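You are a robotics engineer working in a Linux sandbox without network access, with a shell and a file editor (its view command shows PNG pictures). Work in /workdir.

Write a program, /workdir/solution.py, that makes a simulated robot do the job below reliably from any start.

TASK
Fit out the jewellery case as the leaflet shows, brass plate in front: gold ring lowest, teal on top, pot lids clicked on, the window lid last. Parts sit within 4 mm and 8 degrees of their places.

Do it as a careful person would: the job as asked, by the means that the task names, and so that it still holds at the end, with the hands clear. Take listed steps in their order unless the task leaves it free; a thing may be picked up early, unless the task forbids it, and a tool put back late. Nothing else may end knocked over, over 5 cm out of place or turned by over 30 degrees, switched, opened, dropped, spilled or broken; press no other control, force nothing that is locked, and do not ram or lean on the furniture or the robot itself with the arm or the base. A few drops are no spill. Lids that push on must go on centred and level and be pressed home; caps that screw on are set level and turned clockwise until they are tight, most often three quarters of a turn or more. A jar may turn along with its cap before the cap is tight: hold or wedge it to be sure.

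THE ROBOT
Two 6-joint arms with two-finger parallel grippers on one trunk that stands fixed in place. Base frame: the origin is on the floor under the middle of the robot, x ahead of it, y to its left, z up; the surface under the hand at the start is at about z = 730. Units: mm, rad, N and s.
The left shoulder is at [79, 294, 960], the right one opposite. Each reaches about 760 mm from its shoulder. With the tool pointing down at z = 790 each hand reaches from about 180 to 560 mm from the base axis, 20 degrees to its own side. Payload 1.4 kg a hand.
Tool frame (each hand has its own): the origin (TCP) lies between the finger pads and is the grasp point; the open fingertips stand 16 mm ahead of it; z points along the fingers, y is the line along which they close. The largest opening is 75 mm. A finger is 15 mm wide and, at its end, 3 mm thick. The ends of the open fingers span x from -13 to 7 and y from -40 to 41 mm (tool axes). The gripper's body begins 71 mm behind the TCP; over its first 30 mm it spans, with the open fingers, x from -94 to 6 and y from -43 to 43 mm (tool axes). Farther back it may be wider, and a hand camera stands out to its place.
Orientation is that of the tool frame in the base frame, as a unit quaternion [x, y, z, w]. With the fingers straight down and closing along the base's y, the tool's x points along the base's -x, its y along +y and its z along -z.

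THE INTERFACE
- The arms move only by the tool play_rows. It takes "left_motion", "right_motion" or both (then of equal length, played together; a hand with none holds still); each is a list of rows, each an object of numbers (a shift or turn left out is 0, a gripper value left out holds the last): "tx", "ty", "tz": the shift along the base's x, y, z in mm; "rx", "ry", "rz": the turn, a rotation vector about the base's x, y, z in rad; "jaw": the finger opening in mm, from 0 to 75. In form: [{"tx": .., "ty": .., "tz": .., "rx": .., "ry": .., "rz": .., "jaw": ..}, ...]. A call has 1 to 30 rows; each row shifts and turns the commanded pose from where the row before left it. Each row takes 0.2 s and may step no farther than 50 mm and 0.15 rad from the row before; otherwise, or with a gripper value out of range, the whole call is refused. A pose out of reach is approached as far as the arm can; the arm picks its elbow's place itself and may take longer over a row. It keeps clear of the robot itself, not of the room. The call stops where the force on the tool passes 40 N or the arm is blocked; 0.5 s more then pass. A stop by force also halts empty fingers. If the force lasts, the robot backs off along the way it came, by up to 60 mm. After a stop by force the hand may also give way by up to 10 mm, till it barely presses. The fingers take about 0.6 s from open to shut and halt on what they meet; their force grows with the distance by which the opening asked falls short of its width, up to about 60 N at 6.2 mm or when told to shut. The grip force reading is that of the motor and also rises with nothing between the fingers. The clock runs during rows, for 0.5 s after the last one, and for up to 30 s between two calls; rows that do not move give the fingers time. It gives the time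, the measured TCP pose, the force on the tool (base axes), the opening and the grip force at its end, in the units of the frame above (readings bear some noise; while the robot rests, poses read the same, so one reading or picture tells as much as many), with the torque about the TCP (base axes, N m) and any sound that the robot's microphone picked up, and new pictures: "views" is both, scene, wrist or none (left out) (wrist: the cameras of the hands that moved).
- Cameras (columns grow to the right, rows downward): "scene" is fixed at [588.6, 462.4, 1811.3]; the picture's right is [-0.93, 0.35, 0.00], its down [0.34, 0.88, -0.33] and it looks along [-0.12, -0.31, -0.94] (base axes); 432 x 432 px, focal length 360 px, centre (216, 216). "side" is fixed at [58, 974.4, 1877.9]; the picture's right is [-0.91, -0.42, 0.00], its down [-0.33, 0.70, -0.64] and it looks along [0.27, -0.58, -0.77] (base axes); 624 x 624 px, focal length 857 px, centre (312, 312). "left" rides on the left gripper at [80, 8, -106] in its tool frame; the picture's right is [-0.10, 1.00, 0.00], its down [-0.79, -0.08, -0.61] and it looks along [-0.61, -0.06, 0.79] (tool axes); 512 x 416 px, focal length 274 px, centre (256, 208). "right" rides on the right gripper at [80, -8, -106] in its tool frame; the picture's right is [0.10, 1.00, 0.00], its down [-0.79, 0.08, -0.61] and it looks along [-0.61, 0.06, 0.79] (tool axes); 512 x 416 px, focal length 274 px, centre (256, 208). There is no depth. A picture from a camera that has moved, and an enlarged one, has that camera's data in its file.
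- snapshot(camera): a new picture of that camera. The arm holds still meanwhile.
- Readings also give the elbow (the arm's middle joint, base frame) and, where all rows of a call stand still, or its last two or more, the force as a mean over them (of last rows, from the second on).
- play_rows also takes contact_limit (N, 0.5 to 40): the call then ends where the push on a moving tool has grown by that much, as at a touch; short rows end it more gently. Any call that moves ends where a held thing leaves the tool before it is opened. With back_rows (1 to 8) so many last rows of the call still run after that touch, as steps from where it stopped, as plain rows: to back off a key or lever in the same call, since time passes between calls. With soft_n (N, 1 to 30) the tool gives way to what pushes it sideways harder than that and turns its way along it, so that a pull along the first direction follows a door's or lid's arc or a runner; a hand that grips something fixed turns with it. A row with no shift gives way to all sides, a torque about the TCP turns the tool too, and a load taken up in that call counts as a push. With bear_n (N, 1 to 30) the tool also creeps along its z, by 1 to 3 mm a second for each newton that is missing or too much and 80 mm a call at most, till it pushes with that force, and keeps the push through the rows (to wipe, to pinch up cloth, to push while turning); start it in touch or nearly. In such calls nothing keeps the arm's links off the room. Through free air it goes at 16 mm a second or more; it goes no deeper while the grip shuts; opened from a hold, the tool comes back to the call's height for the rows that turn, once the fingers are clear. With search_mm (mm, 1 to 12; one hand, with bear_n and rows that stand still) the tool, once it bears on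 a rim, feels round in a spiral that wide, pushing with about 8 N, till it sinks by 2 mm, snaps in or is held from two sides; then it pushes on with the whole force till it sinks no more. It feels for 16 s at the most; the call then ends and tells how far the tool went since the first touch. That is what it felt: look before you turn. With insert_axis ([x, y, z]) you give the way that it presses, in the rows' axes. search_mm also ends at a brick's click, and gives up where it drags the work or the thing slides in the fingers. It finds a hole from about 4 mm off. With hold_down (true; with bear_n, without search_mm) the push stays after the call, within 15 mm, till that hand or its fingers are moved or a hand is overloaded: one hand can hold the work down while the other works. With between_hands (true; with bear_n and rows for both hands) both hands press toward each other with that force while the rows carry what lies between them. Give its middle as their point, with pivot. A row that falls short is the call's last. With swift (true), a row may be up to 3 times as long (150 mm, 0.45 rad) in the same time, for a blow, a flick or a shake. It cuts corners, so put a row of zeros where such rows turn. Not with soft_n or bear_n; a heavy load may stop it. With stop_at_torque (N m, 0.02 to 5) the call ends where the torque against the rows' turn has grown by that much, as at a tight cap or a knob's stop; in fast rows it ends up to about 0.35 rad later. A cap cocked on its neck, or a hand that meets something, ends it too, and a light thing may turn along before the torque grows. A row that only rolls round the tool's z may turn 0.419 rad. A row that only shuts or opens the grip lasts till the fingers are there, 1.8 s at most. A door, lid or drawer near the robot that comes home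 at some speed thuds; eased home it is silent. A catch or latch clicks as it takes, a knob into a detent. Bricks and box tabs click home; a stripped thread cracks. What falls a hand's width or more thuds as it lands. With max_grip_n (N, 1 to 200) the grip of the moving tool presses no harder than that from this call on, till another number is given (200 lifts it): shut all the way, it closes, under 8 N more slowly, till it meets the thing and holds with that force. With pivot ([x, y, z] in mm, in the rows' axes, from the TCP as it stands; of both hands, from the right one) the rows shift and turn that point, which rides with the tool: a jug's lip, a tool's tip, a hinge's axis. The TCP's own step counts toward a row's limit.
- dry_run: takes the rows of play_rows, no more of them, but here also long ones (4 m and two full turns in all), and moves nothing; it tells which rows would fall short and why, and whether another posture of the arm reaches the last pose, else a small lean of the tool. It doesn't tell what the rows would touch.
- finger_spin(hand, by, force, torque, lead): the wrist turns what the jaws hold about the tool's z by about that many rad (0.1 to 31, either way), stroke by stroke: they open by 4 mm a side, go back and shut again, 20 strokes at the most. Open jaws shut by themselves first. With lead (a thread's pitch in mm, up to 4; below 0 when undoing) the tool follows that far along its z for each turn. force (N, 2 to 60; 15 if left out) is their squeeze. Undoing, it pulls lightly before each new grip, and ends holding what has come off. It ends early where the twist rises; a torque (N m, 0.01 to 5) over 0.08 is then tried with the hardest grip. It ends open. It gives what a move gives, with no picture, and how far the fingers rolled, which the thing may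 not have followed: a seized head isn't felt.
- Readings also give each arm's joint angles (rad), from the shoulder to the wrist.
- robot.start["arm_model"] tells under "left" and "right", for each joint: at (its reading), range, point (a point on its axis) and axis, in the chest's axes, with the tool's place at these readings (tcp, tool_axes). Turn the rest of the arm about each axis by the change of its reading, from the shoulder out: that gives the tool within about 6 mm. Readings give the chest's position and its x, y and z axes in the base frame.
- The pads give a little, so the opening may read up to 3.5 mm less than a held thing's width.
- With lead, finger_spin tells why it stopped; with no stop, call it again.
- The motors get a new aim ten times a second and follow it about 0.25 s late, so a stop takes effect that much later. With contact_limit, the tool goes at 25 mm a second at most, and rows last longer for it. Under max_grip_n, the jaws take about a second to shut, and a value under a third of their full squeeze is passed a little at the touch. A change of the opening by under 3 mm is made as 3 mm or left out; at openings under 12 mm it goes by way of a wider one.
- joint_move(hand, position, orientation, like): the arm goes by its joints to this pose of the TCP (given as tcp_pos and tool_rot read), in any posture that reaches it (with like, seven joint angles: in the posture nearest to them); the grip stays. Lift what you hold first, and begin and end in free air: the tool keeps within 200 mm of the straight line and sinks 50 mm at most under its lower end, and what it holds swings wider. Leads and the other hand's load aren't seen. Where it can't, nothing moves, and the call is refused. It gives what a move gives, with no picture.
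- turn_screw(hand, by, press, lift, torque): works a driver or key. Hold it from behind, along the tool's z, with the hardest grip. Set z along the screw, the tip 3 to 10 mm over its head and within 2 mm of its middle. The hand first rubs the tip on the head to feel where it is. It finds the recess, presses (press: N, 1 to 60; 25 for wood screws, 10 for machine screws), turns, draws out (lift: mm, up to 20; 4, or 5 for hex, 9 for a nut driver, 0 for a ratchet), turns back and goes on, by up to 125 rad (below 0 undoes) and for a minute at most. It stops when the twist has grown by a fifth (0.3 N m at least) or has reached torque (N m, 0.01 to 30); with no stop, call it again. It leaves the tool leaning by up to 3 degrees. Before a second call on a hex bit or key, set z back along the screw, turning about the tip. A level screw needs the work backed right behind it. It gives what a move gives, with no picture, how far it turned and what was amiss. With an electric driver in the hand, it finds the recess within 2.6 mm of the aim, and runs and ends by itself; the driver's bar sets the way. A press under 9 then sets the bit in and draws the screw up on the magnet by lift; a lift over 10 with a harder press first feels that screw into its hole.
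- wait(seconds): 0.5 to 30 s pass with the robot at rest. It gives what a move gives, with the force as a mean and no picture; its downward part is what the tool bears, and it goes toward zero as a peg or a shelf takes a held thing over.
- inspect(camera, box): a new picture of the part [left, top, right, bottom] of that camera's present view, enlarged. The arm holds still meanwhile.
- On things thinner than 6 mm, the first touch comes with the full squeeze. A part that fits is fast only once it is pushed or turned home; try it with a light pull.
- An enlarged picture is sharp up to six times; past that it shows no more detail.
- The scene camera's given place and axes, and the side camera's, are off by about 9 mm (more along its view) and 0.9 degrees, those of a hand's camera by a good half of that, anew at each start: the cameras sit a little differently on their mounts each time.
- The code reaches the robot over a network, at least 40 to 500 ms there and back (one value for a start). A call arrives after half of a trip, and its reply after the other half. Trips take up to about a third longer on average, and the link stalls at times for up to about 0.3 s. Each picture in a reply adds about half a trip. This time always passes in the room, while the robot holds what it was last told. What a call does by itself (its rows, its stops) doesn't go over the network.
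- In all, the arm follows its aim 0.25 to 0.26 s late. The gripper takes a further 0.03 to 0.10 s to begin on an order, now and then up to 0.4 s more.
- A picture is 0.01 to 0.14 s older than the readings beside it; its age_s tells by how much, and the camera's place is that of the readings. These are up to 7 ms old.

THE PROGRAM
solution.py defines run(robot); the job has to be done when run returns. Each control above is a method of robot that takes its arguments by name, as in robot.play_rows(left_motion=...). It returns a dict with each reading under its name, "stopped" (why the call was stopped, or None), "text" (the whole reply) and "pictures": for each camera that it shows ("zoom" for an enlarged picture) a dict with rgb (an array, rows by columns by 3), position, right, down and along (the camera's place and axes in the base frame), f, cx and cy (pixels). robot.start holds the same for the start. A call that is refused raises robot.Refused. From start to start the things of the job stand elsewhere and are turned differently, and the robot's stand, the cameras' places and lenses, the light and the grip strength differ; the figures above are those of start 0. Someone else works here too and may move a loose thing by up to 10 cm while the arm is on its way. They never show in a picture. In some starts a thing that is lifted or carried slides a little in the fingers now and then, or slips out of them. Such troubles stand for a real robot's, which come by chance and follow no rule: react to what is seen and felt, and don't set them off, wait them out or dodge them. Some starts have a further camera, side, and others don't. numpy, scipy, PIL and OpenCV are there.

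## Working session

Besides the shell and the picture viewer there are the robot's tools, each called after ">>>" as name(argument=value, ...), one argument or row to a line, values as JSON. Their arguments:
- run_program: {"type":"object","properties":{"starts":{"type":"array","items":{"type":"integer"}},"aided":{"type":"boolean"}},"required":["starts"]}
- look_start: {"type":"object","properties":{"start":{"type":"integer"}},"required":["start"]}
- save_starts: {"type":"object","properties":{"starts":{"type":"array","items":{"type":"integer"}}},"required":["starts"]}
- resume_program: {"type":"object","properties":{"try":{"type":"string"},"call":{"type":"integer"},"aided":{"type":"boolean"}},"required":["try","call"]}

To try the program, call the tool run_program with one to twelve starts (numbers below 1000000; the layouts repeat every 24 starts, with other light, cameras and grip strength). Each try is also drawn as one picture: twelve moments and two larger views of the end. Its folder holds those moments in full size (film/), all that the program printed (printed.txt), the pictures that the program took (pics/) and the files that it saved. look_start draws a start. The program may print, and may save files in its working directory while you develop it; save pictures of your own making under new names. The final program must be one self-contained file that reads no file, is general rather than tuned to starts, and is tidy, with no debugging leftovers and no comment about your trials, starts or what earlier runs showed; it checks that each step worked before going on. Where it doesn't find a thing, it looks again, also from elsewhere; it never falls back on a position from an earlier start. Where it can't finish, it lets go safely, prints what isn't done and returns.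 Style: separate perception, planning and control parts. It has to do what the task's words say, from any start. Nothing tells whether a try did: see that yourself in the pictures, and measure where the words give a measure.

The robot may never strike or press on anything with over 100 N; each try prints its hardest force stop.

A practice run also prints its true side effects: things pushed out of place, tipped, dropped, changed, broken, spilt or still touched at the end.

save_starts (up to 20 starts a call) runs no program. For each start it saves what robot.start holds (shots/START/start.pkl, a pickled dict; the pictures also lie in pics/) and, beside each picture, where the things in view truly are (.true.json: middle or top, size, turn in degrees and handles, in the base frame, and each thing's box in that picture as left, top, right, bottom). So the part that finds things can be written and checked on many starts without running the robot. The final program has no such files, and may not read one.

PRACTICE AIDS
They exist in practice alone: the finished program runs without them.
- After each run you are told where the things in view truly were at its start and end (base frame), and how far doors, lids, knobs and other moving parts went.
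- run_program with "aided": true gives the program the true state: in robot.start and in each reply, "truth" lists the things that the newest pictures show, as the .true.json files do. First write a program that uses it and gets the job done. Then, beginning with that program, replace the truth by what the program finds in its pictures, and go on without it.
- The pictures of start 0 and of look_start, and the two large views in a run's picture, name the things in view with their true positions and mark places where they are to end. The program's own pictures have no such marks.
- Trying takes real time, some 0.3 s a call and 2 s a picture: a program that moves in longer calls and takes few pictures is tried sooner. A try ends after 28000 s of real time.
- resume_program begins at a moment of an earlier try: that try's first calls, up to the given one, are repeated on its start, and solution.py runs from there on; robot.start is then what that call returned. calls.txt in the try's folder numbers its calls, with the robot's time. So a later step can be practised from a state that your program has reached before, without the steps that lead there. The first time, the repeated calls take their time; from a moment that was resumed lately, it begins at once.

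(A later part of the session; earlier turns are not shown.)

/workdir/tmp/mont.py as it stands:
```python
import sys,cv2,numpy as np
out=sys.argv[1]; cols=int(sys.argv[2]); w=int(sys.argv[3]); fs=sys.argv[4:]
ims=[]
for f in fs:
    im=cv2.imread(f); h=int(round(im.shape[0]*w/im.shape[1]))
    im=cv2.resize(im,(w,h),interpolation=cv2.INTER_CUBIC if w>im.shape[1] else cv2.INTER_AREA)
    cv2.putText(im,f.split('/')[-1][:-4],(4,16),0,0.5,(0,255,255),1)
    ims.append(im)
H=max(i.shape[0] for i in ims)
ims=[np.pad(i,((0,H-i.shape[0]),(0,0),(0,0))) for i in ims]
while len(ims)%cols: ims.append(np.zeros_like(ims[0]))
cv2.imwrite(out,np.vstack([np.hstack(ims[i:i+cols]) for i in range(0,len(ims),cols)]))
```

View /workdir/tmp/m.png

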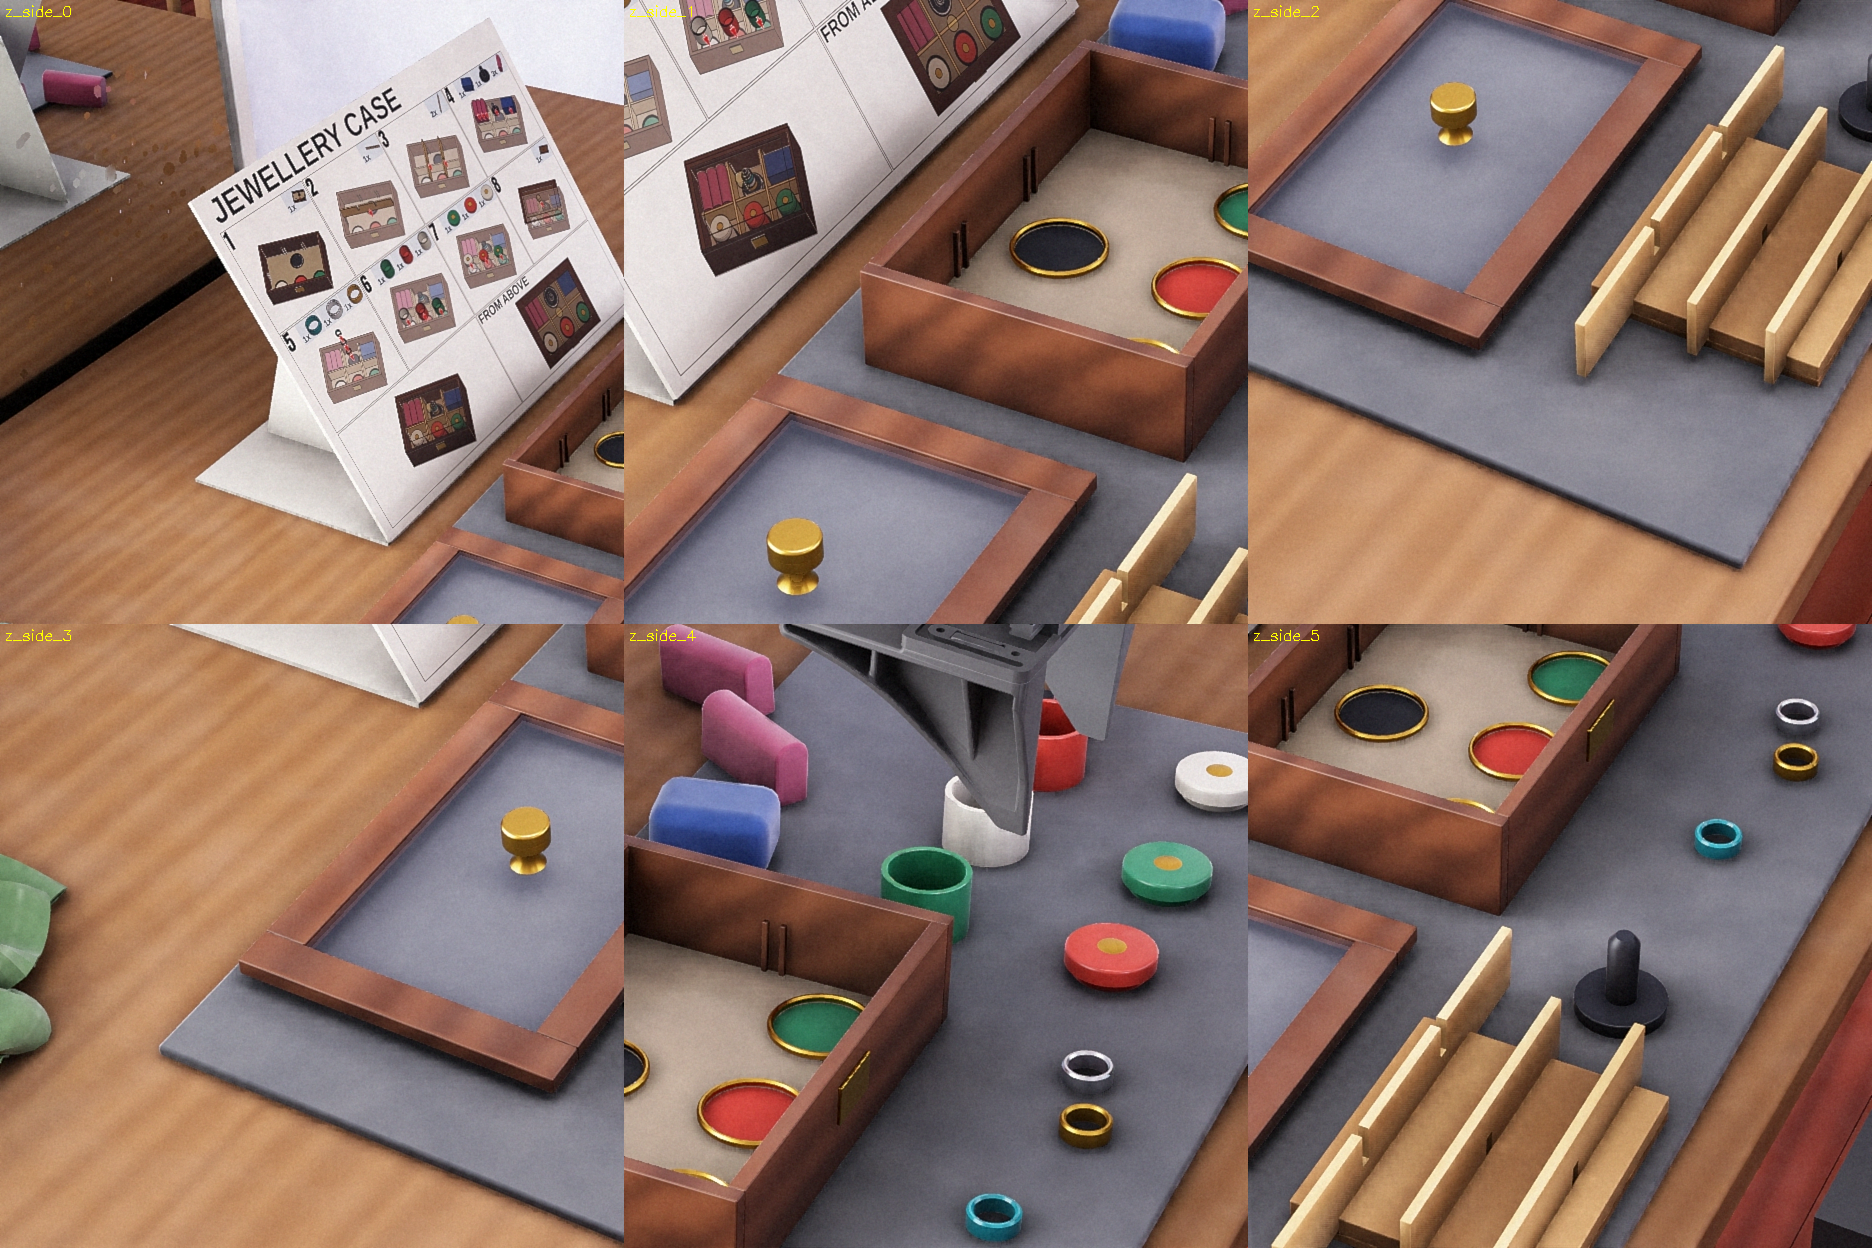

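View /workdir/tmp/m2.png

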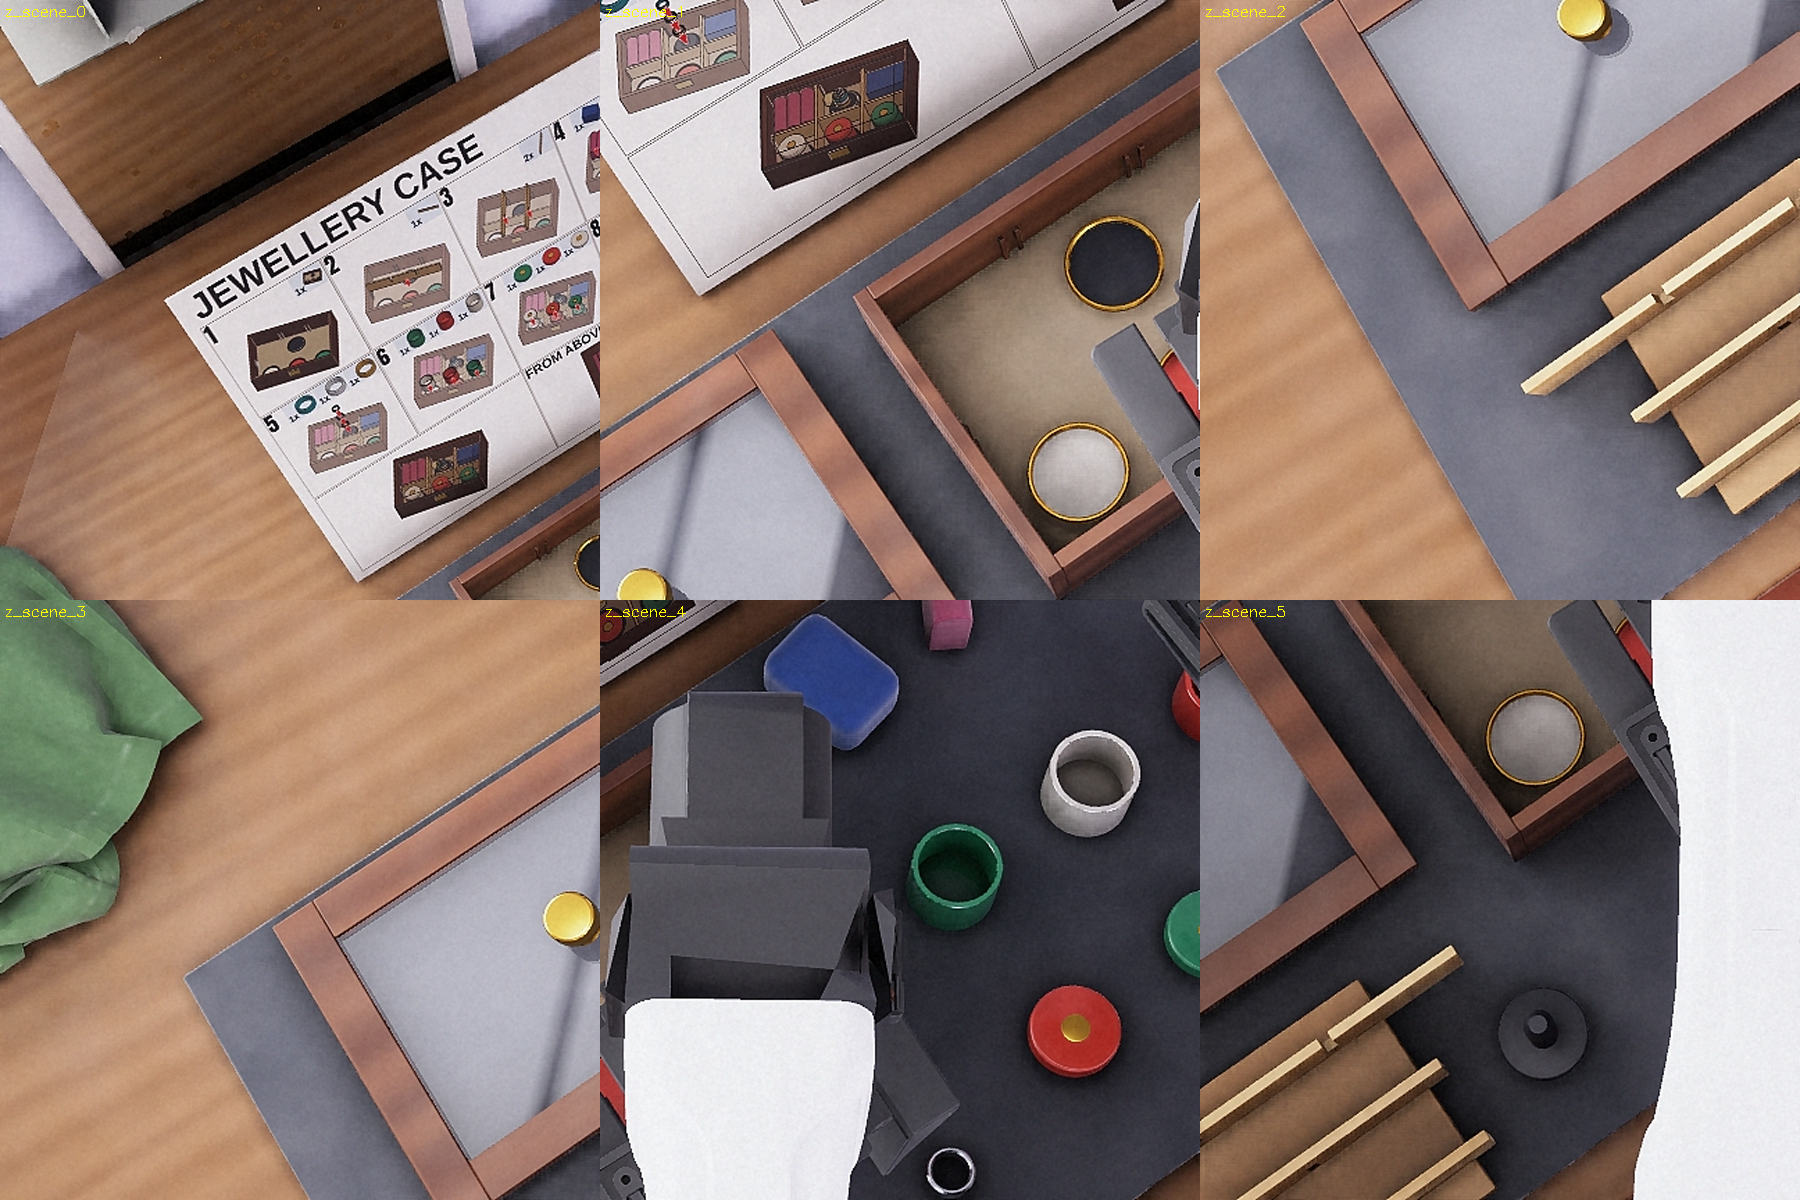

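```bash
cd /workdir; cat > solution.py <<'E'
import numpy as np, cv2
def run(robot):
    def save(r,name):
        cv2.imwrite(name+'.png', r['pictures']['zoom']['rgb'][:,:,::-1])
    k=0
    for y in (0,55,110):
      for x in (50,115,180):
        r=robot.inspect(camera='scene',box=[x,y,x+75,y+75]); save(r,f'L{k}'); k+=1
E
```

```text
(no output)
```

>>> run_program(
  starts=[21],
)

```text
start 21: the program ran to its end; ended at 4 s after 9 calls; force stops 0; side effects: none; picture: runs/005_start21/film.png
truly, at the start (base frame, mm): walnut jewellery case middle [443.0, 108.0, 764.0], turned -90.0 degrees; long divider middle [335.0, 389.0, 758.0], turned -90.0 degrees; short divider middle [295.0, 389.0, 758.0], turned -90.0 degrees; short divider middle [255.0, 390.0, 758.0], turned -90.0 degrees; pink ring roll middle [408.0, -300.0, 754.0], turned -94.0 degrees; pink ring roll middle [595.0, -152.0, 751.0], turned 76.0 degrees; pink ring roll middle [497.0, -77.0, 754.0], turned 133.0 degrees; blue watch pillow middle [497.0, -326.0, 754.0], turned 85.0 degrees; black ring post middle [226.0, 139.0, 758.0], turned 96.0 degrees; gold band ring middle [283.0, 69.0, 740.0], turned -90.0 degrees; silver band ring middle [283.0, 9.0, 740.0], turned -90.0 degrees; teal band ring middle [284.0, 129.0, 740.0], turned -90.0 degrees; white earring pot middle [390.0, -159.0, 752.0], turned -170.0 degrees; red earring pot middle [397.0, -251.0, 752.0], turned -90.0 degrees; green earring pot middle [415.0, -77.0, 752.0], turned 104.0 degrees; window lid middle [470.0, 388.0, 755.0], turned -90.0 degrees
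truly, at the end (base frame, mm): walnut jewellery case middle [443.0, 108.0, 764.0], turned -90.0 degrees; long divider middle [335.0, 389.0, 758.0], turned -90.0 degrees; short divider middle [295.0, 389.0, 758.0], turned -90.0 degrees; short divider middle [255.0, 390.0, 758.0], turned -90.0 degrees; pink ring roll middle [408.0, -300.0, 754.0], turned -94.0 degrees; pink ring roll middle [595.0, -152.0, 751.0], turned 76.0 degrees; pink ring roll middle [497.0, -77.0, 754.0], turned 133.0 degrees; blue watch pillow middle [497.0, -326.0, 754.0], turned 85.0 degrees; black ring post middle [226.0, 139.0, 758.0], turned 96.0 degrees; gold band ring middle [283.0, 69.0, 740.0], turned -90.0 degrees; silver band ring middle [283.0, 9.0, 740.0], turned -90.0 degrees; teal band ring middle [284.0, 129.0, 740.0], turned -90.0 degrees; white earring pot middle [390.0, -159.0, 752.0], turned -170.0 degrees; red earring pot middle [397.0, -251.0, 752.0], turned -90.0 degrees; green earring pot middle [415.0, -77.0, 752.0], turned 104.0 degrees; window lid middle [470.0, 388.0, 755.0], turned -90.0 degrees
```

```bash
cd /workdir; python3 - <<'E'
import cv2,numpy as np
W=np.zeros((1100,1200,3),np.uint8)
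k=0
for y in (0,55,110):
  for x in (50,115,180):
    im=cv2.imread(f'runs/005_start21/L{k}.png');k+=1
    s=432/75
    X=int(round((x-50)*s));Y=int(round(y*s))
    W[Y:Y+432,X:X+432]=im
W=cv2.resize(W,None,fx=1.6,fy=1.6,interpolation=cv2.INTER_CUBIC)
cv2.imwrite('tmp/m.png',W[:1550])
E
```

```text
(no output)
```

View /workdir/tmp/m.png

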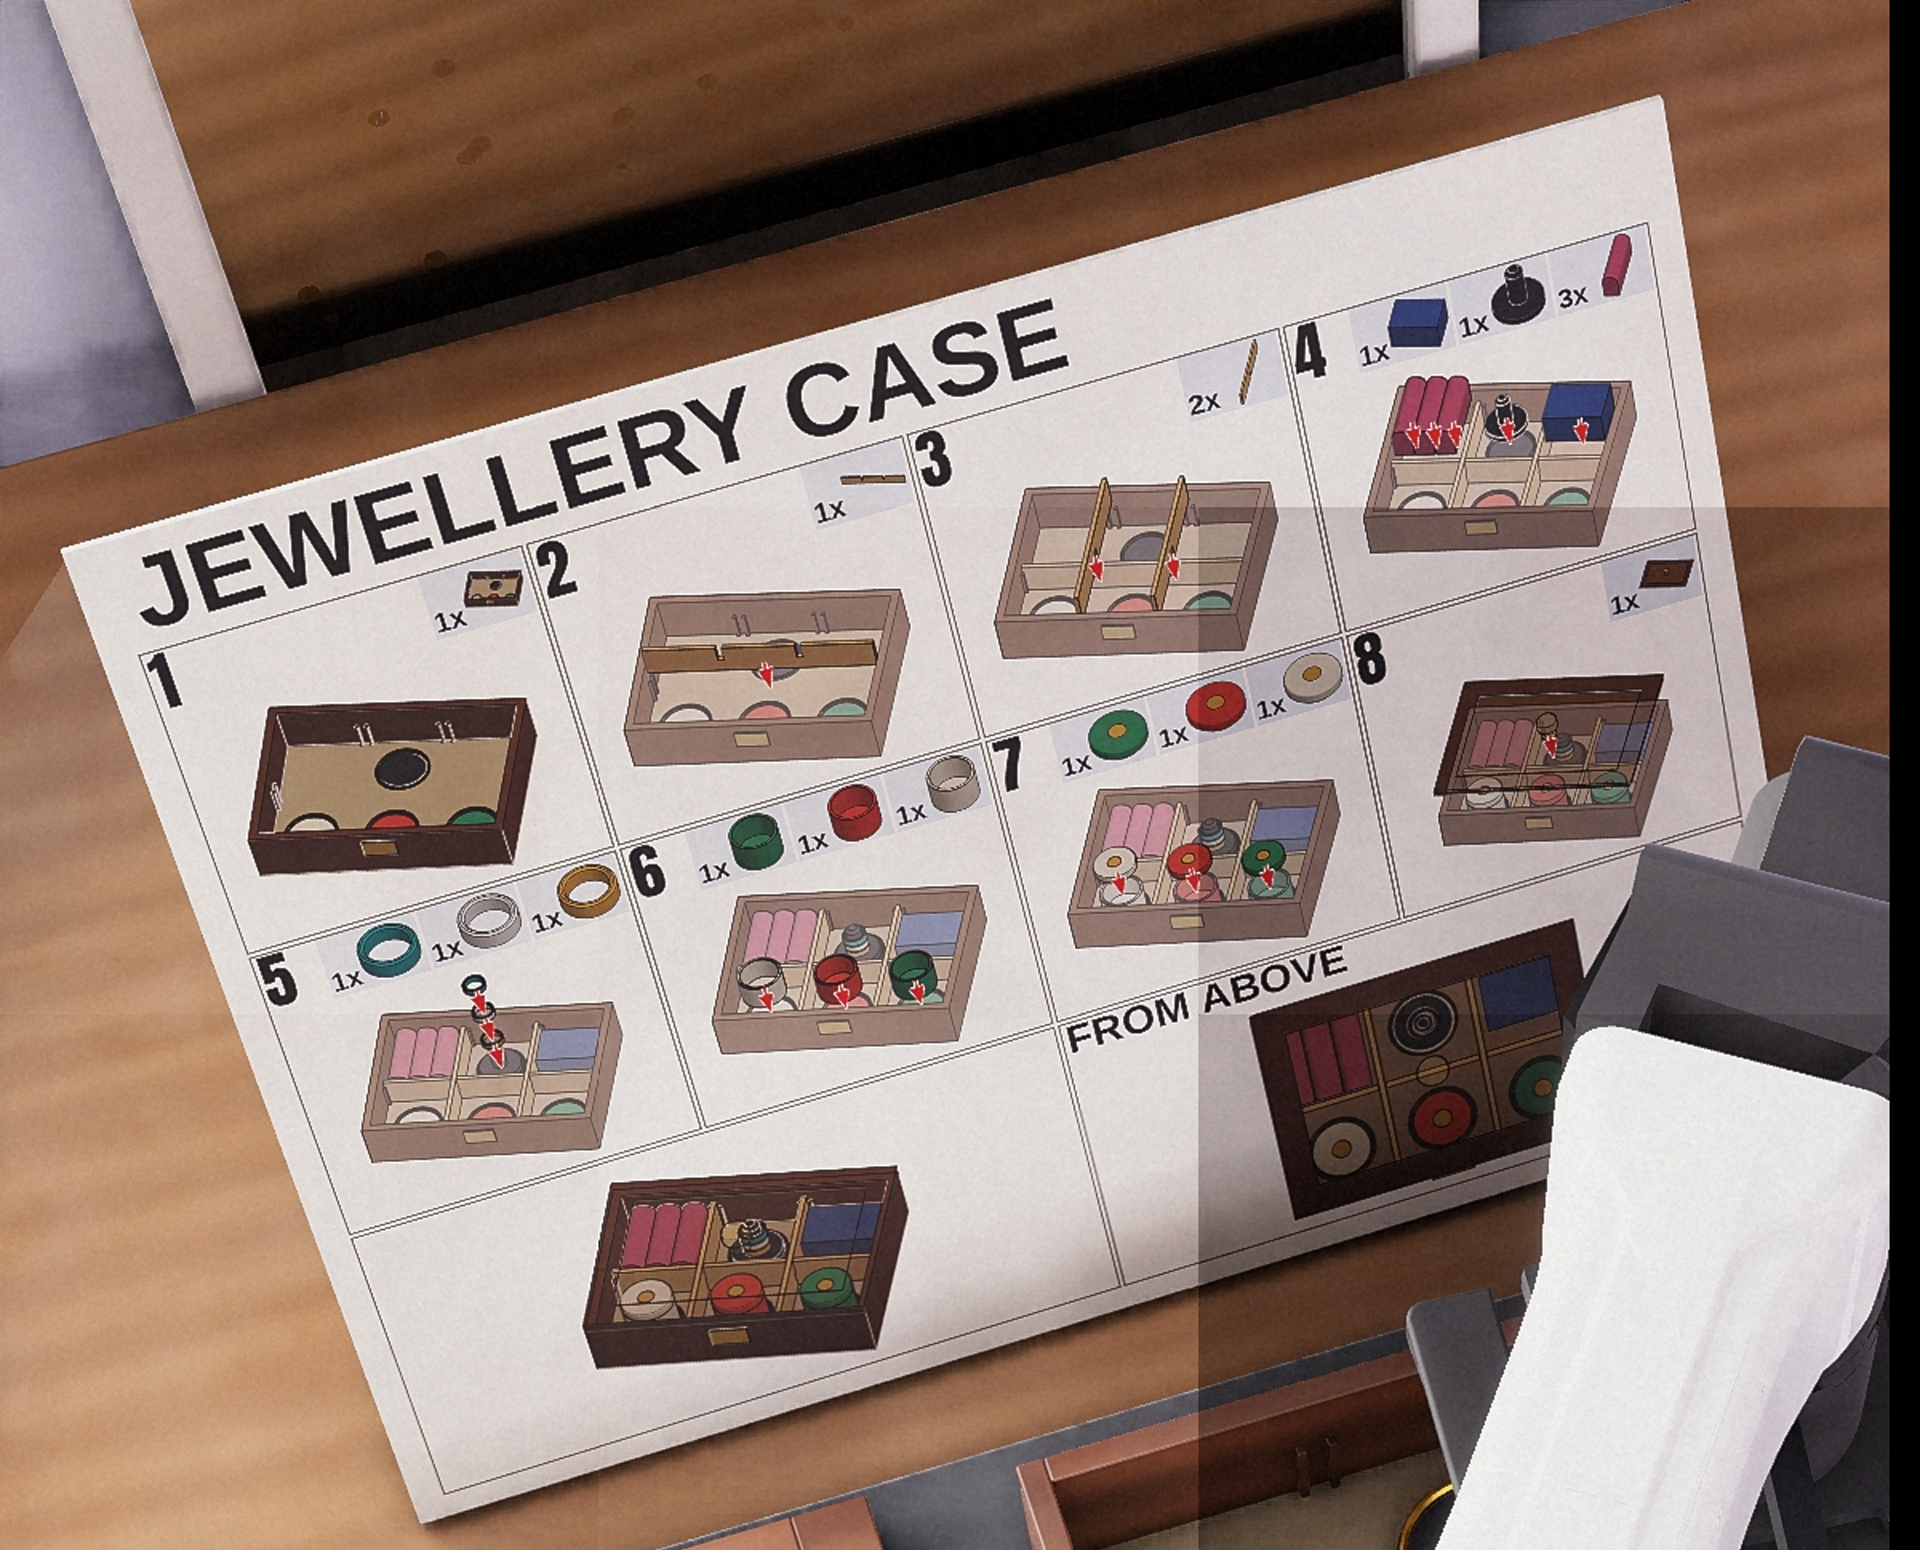

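>>> look_start(
  start=5,
)

```text
time: 0.0
left_tcp_pos: [308.9, 125.4, 964.3]
left_tool_rot: [0.006, 1.0, -0.011, 0.003]
left_force: [-0.4, -0.1, -0.9]
left_ft_torque: [0.0, 0.01, 0.0]
left_finger_gap: 74.9
left_gripper_force: 0.1
left_joint angles: [0.531, 0.25, 0.0, 1.606, 1.271, 1.555, 0.518]
left_elbow: [134.1, 256.8, 1215.9]
right_tcp_pos: [256.0, -468.7, 960.7]
right_tool_rot: [0.006, 1.0, 0.004, -0.006]
right_force: [0.3, 0.5, 0.0]
right_ft_torque: [-0.01, 0.0, -0.03]
right_finger_gap: 74.9
right_gripper_force: 0.0
right_joint angles: [-0.614, 0.099, 0.0, 1.799, 1.258, 1.569, -0.602]
right_elbow: [97.9, -327.1, 1223.1]
chest position: [-0.2, -0.1, 959.9]
chest axes: [[1.0, -0.0004, 0.0], [0.0004, 1.0, 0.0], [0.0, 0.0, 1.0]]
pictures: runs/006_start5/pics/000_scene.png, runs/006_start5/pics/000_right.png, runs/006_start5/pics/000_left.png, runs/006_start5/pics/000_side.png
```

```bash
cd /workdir; cat > tmp/tab2.py <<'E'
import json,collections,numpy as np
L=np.array([60,300]);R=np.array([60,-300])
for s in range(24):
    seen={}
    for c in ('scene','side','left','right'):
        for t in json.load(open(f'shots/{s}/pics/000_{c}.true.json'))['things']:
            seen[(t['name'],tuple(t['centre']))]=t
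    o=f'{s:2d} '
    for (n,c),t in seen.items():
        p=np.array(c[:2]); dl=np.linalg.norm(p-L);dr=np.linalg.norm(p-R)
        if 'case' in n: o+=f'case L{dl:.0f} R{dr:.0f} | '
        if 'roll' in n or 'pillow' in n: o+=f"{n.split()[-1]} L{dl:.0f} R{dr:.0f}"+(f" t{t['tilt']}" if t['tilt'] else '')+'; '
        if 'lid' in n: o+=f'lid L{dl:.0f} '
        if 'red' in n: o+=f'red L{dl:.0f} R{dr:.0f} '
        if 'post' in n and t['tilt']: o+=f"POST tilt {t['tilt']} "
    print(o)
E
python3 tmp/tab2.py
```

```text
 0 case L496 R671 | roll L686 R364; roll L641 R617; roll L698 R552; pillow L485 R341; red L661 R468 lid L522 
 1 case L554 R586 | roll L792 R550; roll L697 R575; roll L899 R634 t6; pillow L866 R491 t9; red L768 R441 lid L510 
 2 case L492 R711 | roll L409 R403; roll L603 R578; roll L482 R320 t9; pillow L694 R644; red L623 R469 lid L548 
 3 case L492 R569 | roll L782 R523; roll L799 R465; roll L749 R325; pillow L541 R231 t9; red L714 R398 lid L457 
 4 case L532 R615 | roll L657 R271; roll L871 R631 t6; roll L764 R543; pillow L850 R517 t9; red L728 R440 lid L514 
 5 case L560 R686 | roll L847 R715; roll L719 R376; roll L792 R617; pillow L901 R645 t8; red L709 R500 lid L571 
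 6 case L532 R615 | roll L828 R533; roll L724 R589; roll L816 R452 t9; pillow L829 R612 t8; red L728 R440 lid L514 
 7 case L400 R602 | roll L590 R458; roll L604 R503; roll L630 R252; pillow L735 R481; red L574 R343 lid L434 
 8 case L480 R570 | roll L729 R530; roll L769 R403; roll L820 R579 t6; pillow L660 R534; red L701 R389 lid L450 
 9 case L375 R544 | roll L771 R471 t7; roll L719 R474 t7; roll L603 R414; pillow L703 R380; red L604 R298 lid L376 
10 case L528 R628 | roll L568 R290; roll L723 R360; roll L474 R377; pillow L824 R627 t7; red L713 R441 lid L521 
11 case L383 R647 | roll L509 R516; roll L556 R259; roll L612 R521; pillow L686 R534 t8; red L547 R356 lid L451 
12 case L466 R611 | roll L816 R540; roll L603 R232; roll L768 R573 t8; pillow L716 R385; red L658 R396 lid L473 
13 case L562 R680 | roll L639 R323 t10; roll L863 R562 t90; roll L706 R652; pillow L788 R574; POST tilt 17 red L733 R502 lid L561 
14 case L466 R611 | roll L756 R630; roll L623 R534; roll L661 R249; pillow L790 R505; red L658 R396 lid L473 
15 case L444 R676 | roll L444 R271 t90; roll L633 R383; roll L772 R607 t5; pillow L565 R569; red L599 R430 lid L495 
16 case L449 R532 | roll L784 R459; roll L628 R498; roll L763 R580; pillow L700 R446; red L707 R357 lid L411 
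17 case L575 R660 | roll L621 R323; roll L735 R577; roll L869 R599; pillow L816 R675 t9; red L745 R480 lid L572 
18 case L442 R681 | roll L573 R629; roll L731 R549; roll L572 R567; pillow L613 R355; red L589 R427 lid L501 
19 case L574 R686 | roll L739 R638; roll L774 R460; roll L832 R680 t10; pillow L813 R569; red L735 R500 lid L580 
20 case L499 R682 | roll L644 R655; roll L781 R650; roll L442 R379; pillow L731 R437 t9; red L663 R453 lid L535 
21 case L428 R560 | roll L694 R348; roll L700 R555 t5; roll L577 R491; pillow L763 R438; red L646 R341 lid L419 
22 case L561 R682 | roll L689 R640; roll L643 R355; roll L793 R665; pillow L485 R401; red L736 R489 lid L565 
23 case L494 R675 | roll L786 R624 t8; roll L416 R420; roll L675 R363; pillow L708 R556; red L651 R451 lid L527 
```

```bash
cd /workdir; python3 tmp/mont.py tmp/m.png 2 900 runs/006_start5/pics/000_side.png runs/006_start5/pics/000_scene.png shots/13/pics/000_right.png shots/15/pics/000_right.png; grep -o '"name": "[a-z ]*", "centre": [^}]*"tilt": [1-9][^}]*' shots/13/pics/000_side.true.json shots/15/pics/000_scene.true.json
```

```text
shots/13/pics/000_side.true.json:"name": "pink ring roll", "centre": [380.0, -253.0, 754.0], "size": [21.0, 71.0, 36.0], "yaw": -87.0, "tilt": 10, "foot_top_z": [730.0, 777.0], "box": [202, 454, 267, 489]
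shots/13/pics/000_side.true.json:"name": "pink ring roll", "centre": [619.0, -357.0, 740.0], "size": [21.0, 71.0, 36.0], "yaw": -90.0, "tilt": 90, "foot_top_z": [730.0, 751.0], "box": [408, 542, 478, 581]
shots/13/pics/000_side.true.json:"name": "black ring post", "centre": [365.0, 214.0, 757.0], "size": [44.0, 44.0, 44.0], "yaw": 144.0, "tilt": 17, "foot_top_z": [727.0, 787.0], "box": [252, 236, 278, 267]
shots/15/pics/000_scene.true.json:"name": "pink ring roll", "centre": [246.0, -103.0, 740.0], "size": [21.0, 71.0, 36.0], "yaw": -37.0, "tilt": 90, "foot_top_z": [730.0, 751.0], "box": [190, 125, 206, 146]
shots/15/pics/000_scene.true.json:"name": "pink ring roll", "centre": [657.0, -189.0, 751.0], "size": [21.0, 71.0, 36.0], "yaw": 98.0, "tilt": 5, "foot_top_z": [730.0, 773.0], "box": [70, 176, 93, 197]
```

View /workdir/tmp/m.png

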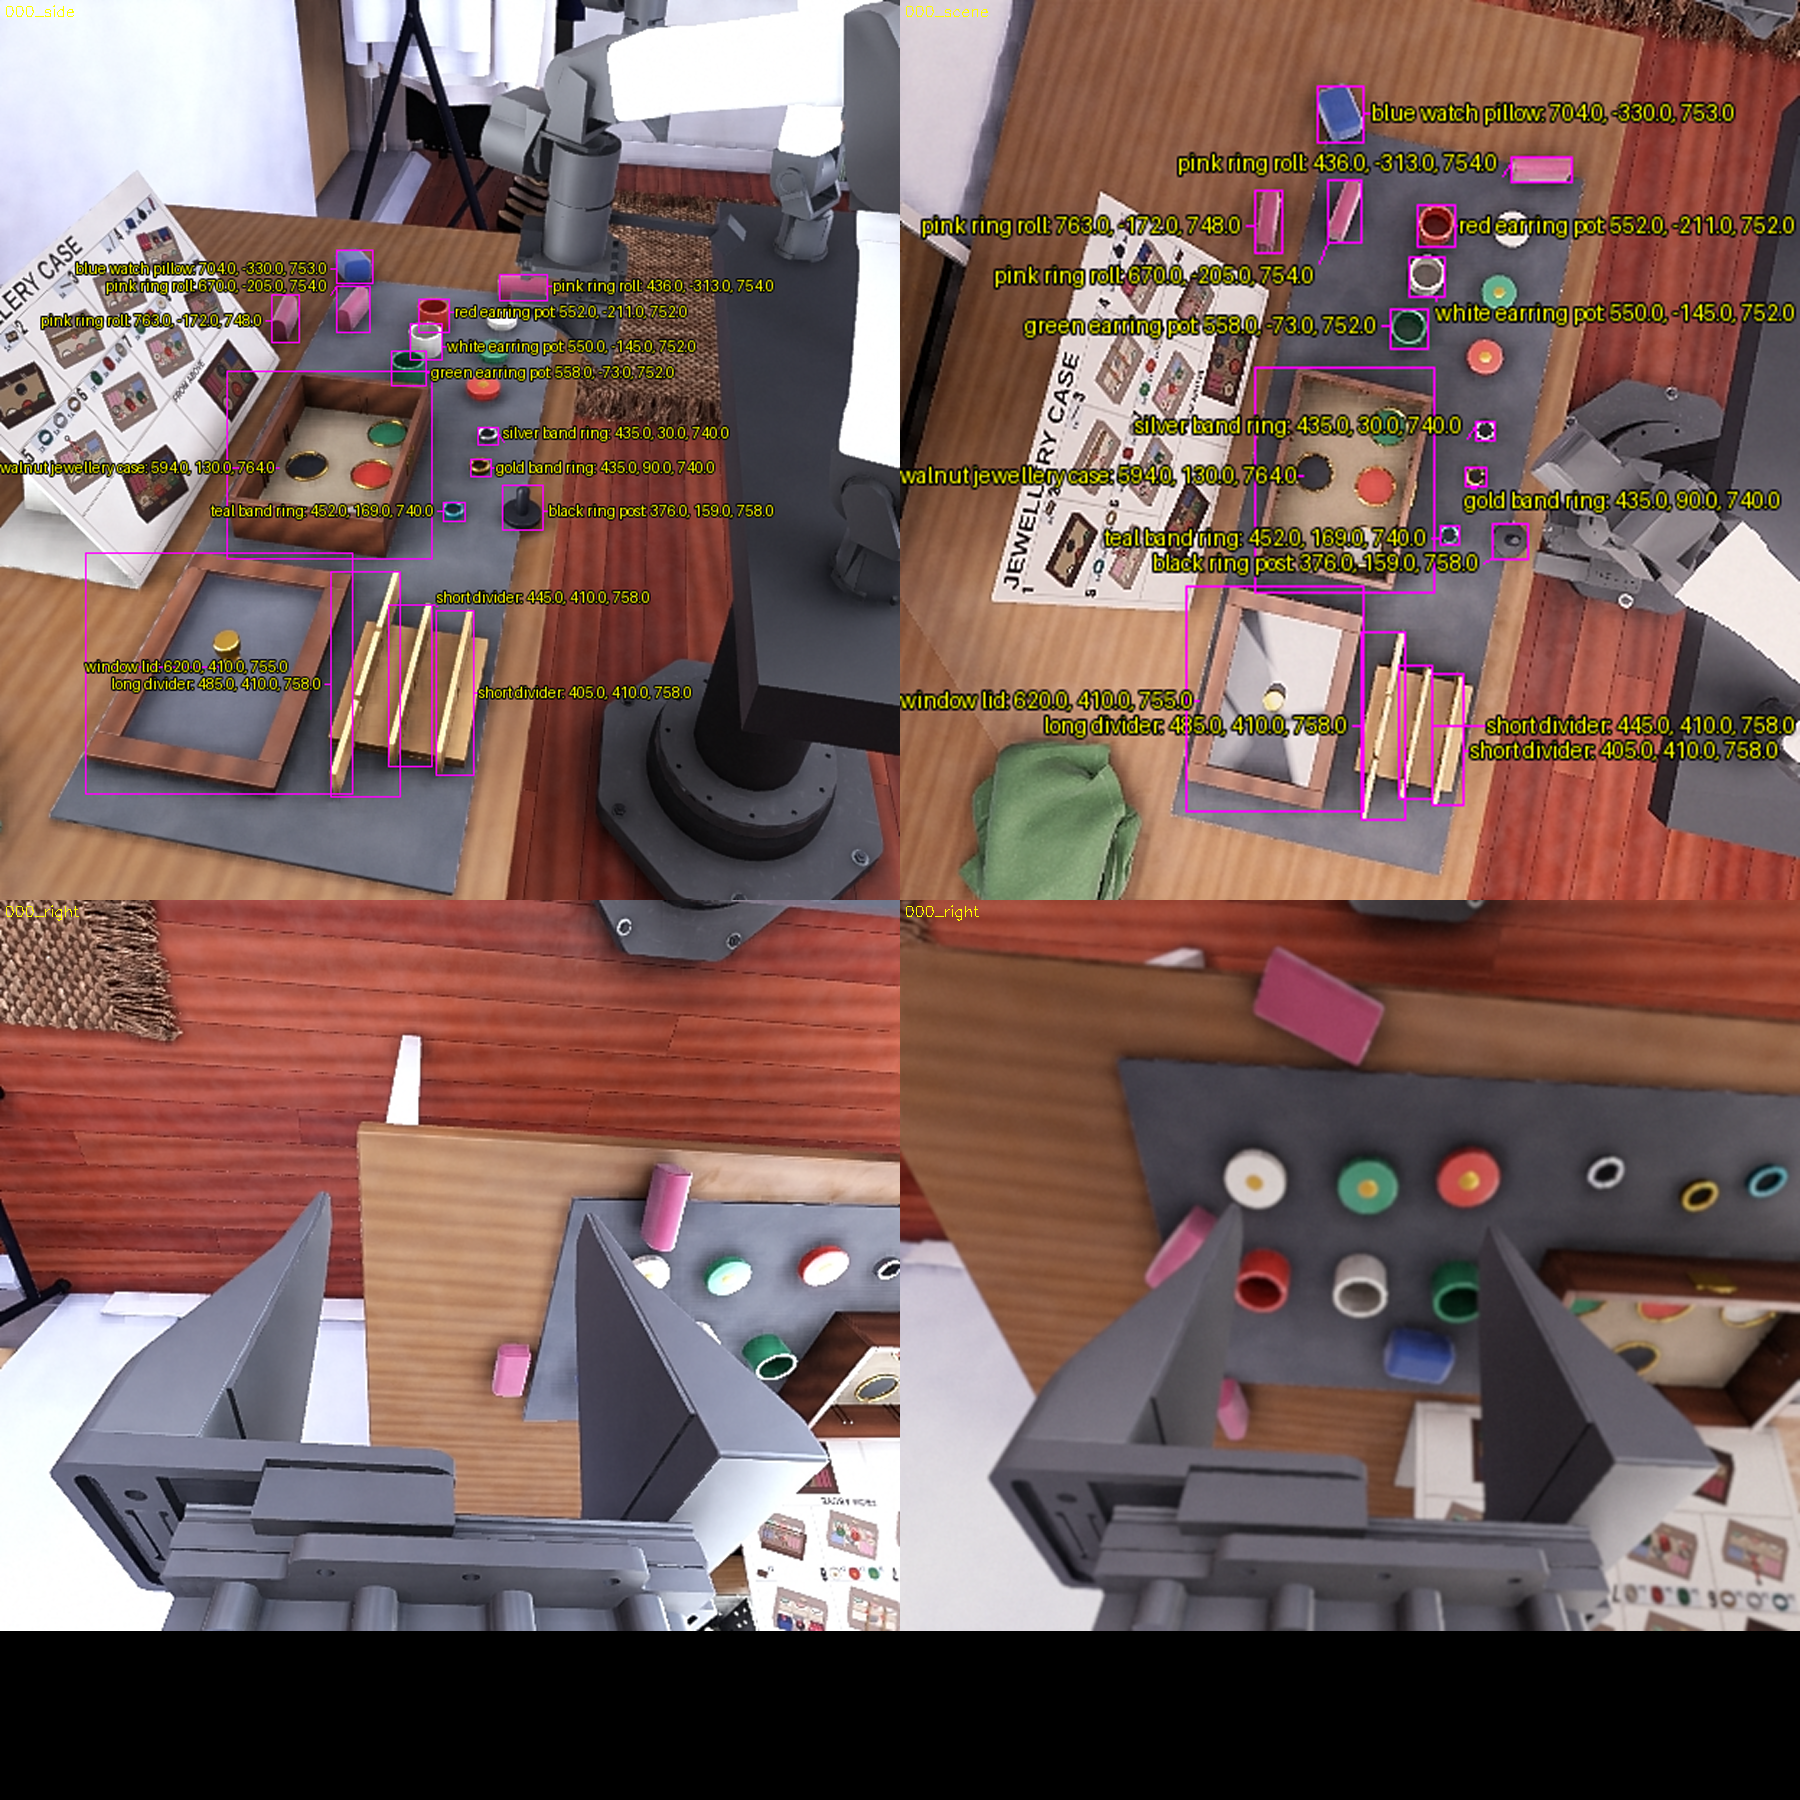

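```bash
cd /workdir; df -h . /tmp; mkdir -p src exp; cat > exp/kin.py <<'E'
import numpy as np, pickle, time
from scipy.spatial.transform import Rotation as Rot
def rv(v): return Rot.from_rotvec(v).as_matrix()
def rvec(R): return Rot.from_matrix(R).as_rotvec()
def T_(R,p):
    T=np.eye(4);T[:3,:3]=R;T[:3,3]=p;return T
IDX=[0,1,3,4,5,6]
class Kin:
    def __init__(s,start,side):
        m=start['arm_model'][side]
        s.q0=np.array(m['at'])[IDX]; s.rng=np.array(m['range'])[IDX]
        s.p=np.array(m['point'])[IDX]+np.array([0,0,960.]); a=np.array(m['axis'])[IDX]; s.a=a/np.linalg.norm(a,axis=1)[:,None]
        R=Rot.from_matrix(np.array(m['tool_axes']).T).as_matrix()
        s.T0=T_(R,np.array(m['tcp'])+[0,0,960.])
    def fk(s,q,jac=False):
        T=np.eye(4);P=[];A=[]
        for i in range(6):
            P.append(T[:3,:3]@s.p[i]+T[:3,3]);A.append(T[:3,:3]@s.a[i])
            R=rv(s.a[i]*(q[i]-s.q0[i])); T=T@T_(R,s.p[i]-R@s.p[i])
        T=T@s.T0
        if not jac: return T
        P=np.array(P);A=np.array(A)
        return T,np.vstack([np.cross(A,T[:3,3]-P).T,A.T]),P
    def ik(s,T,q):
        q=np.array(q,float)
        for _ in range(60):
            F,J,_=s.fk(q,True)
            e=np.r_[T[:3,3]-F[:3,3],rvec(T[:3,:3]@F[:3,:3].T)*200]
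            J=J.copy();J[3:]*=200
            if np.abs(e).max()<1e-4:break
            d=np.linalg.solve(J.T@J+np.eye(6)*1e0,J.T@e)
            q+=d*min(1,0.3/np.abs(d).max())
        return q,np.abs(e).max()
def pose(r,side): return T_(Rot.from_quat(r[side+'_tool_rot']).as_matrix(),r[side+'_tcp_pos'])
def joints(r,side): return np.array(r[side+'_joint angles'])[IDX]
def toolR(yaw=0,pitch=0,roll=0):
    # yaw: heading of lean; pitch: outward lean; roll: about tool z
    return rv([0,0,yaw])@rv([0,-pitch,0])@np.diag([-1.,1,-1])@rv([0,0,roll])
class Arm:
    def __init__(s,robot,side,log):
        s.robot=robot;s.side=side;s.kin=Kin(robot.start,side);s.cmd=pose(robot.start,side);s.log=log;s.r=robot.start
    def rows(s,T,step=30,astep=0.1,jaw=None):
        d=T[:3,3]-s.cmd[:3,3];w=rvec(T[:3,:3]@s.cmd[:3,:3].T)
        n=int(max(1,np.ceil(np.linalg.norm(d)/step),np.ceil(np.linalg.norm(w)/astep)))
        row=dict(zip(['tx','ty','tz','rx','ry','rz'],[float(x) for x in np.r_[d,w]/n]))
        if jaw is not None: row['jaw']=jaw
        s.cmd=T.copy()
        return [row]*n
    def go(s,T,step=30,astep=0.1,jaw=None,hold=0,tag='',**kw):
        rows=s.rows(T,step,astep,jaw)+[{'tx':0}]*hold
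        while len(rows)>30:
            s.robot.play_rows(**{s.side+'_motion':rows[:25]}); rows=rows[25:]
        r=s.robot.play_rows(**{s.side+'_motion':rows},**kw)
        s.r=r
        s.log.append(dict(side=s.side,cmd=s.cmd.copy(),tag=tag,r={k:v for k,v in r.items()}))
        return r
    def shift(s,d,**kw):
        T=s.cmd.copy();T[:3,3]+=d;return s.go(T,**kw)
E
cat > exp/e1.py <<'E'
def run(robot):
    log=[]; t0=time.time()
    a=Arm(robot,'left',log)
    np.set_printoptions(precision=1,suppress=True,linewidth=200)
    def show(tag):
        M=pose(a.r,'left'); qc,_=a.kin.ik(a.cmd,joints(a.r,'left')); qm,_=a.kin.ik(M,qc)
        print(tag,'t',a.r['time'],'err',M[:3,3]-a.cmd[:3,3],np.degrees(rvec(M[:3,:3]@a.cmd[:3,:3].T)),'dq mrad',(qm-qc)*1e3,'qr-qm',(joints(a.r,'left')-qm)*1e3,'F',a.r['left_force'],a.r['left_ft_torque'],a.r['stopped'])
    a.shift([0,0,0]);show('zero');print(a.r['text'])
    a.go(T_(toolR(),[420,250,880]));show('go');print(a.r['text'])
    a.shift([0,0,0]);show('zero')
    a.shift([0,0,0],hold=10);show('zero')
    for ax in range(3):
        for sg in (1,-1):
            for k in range(8):
                d=np.zeros(3);d[ax]=2*sg
                a.shift(d);show(f'ax{ax} {sg}')
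    for d in ([40,0,0],[-40,0,0],[0,40,0],[0,-40,0],[0,0,40],[0,0,-40]):
        a.shift(d);show(str(d))
        a.shift([0,0,0],hold=3);show('   hold')
    print(time.time()-t0)
    pickle.dump((robot.start,log),open('log.pkl','wb'))
E
cat exp/kin.py exp/e1.py > solution.py
```

```text
Filesystem      Size  Used Avail Use% Mounted on
/dev/vda        252G  1.5G   80G   2% /
/dev/vda        252G  1.5G   80G   2% /
```

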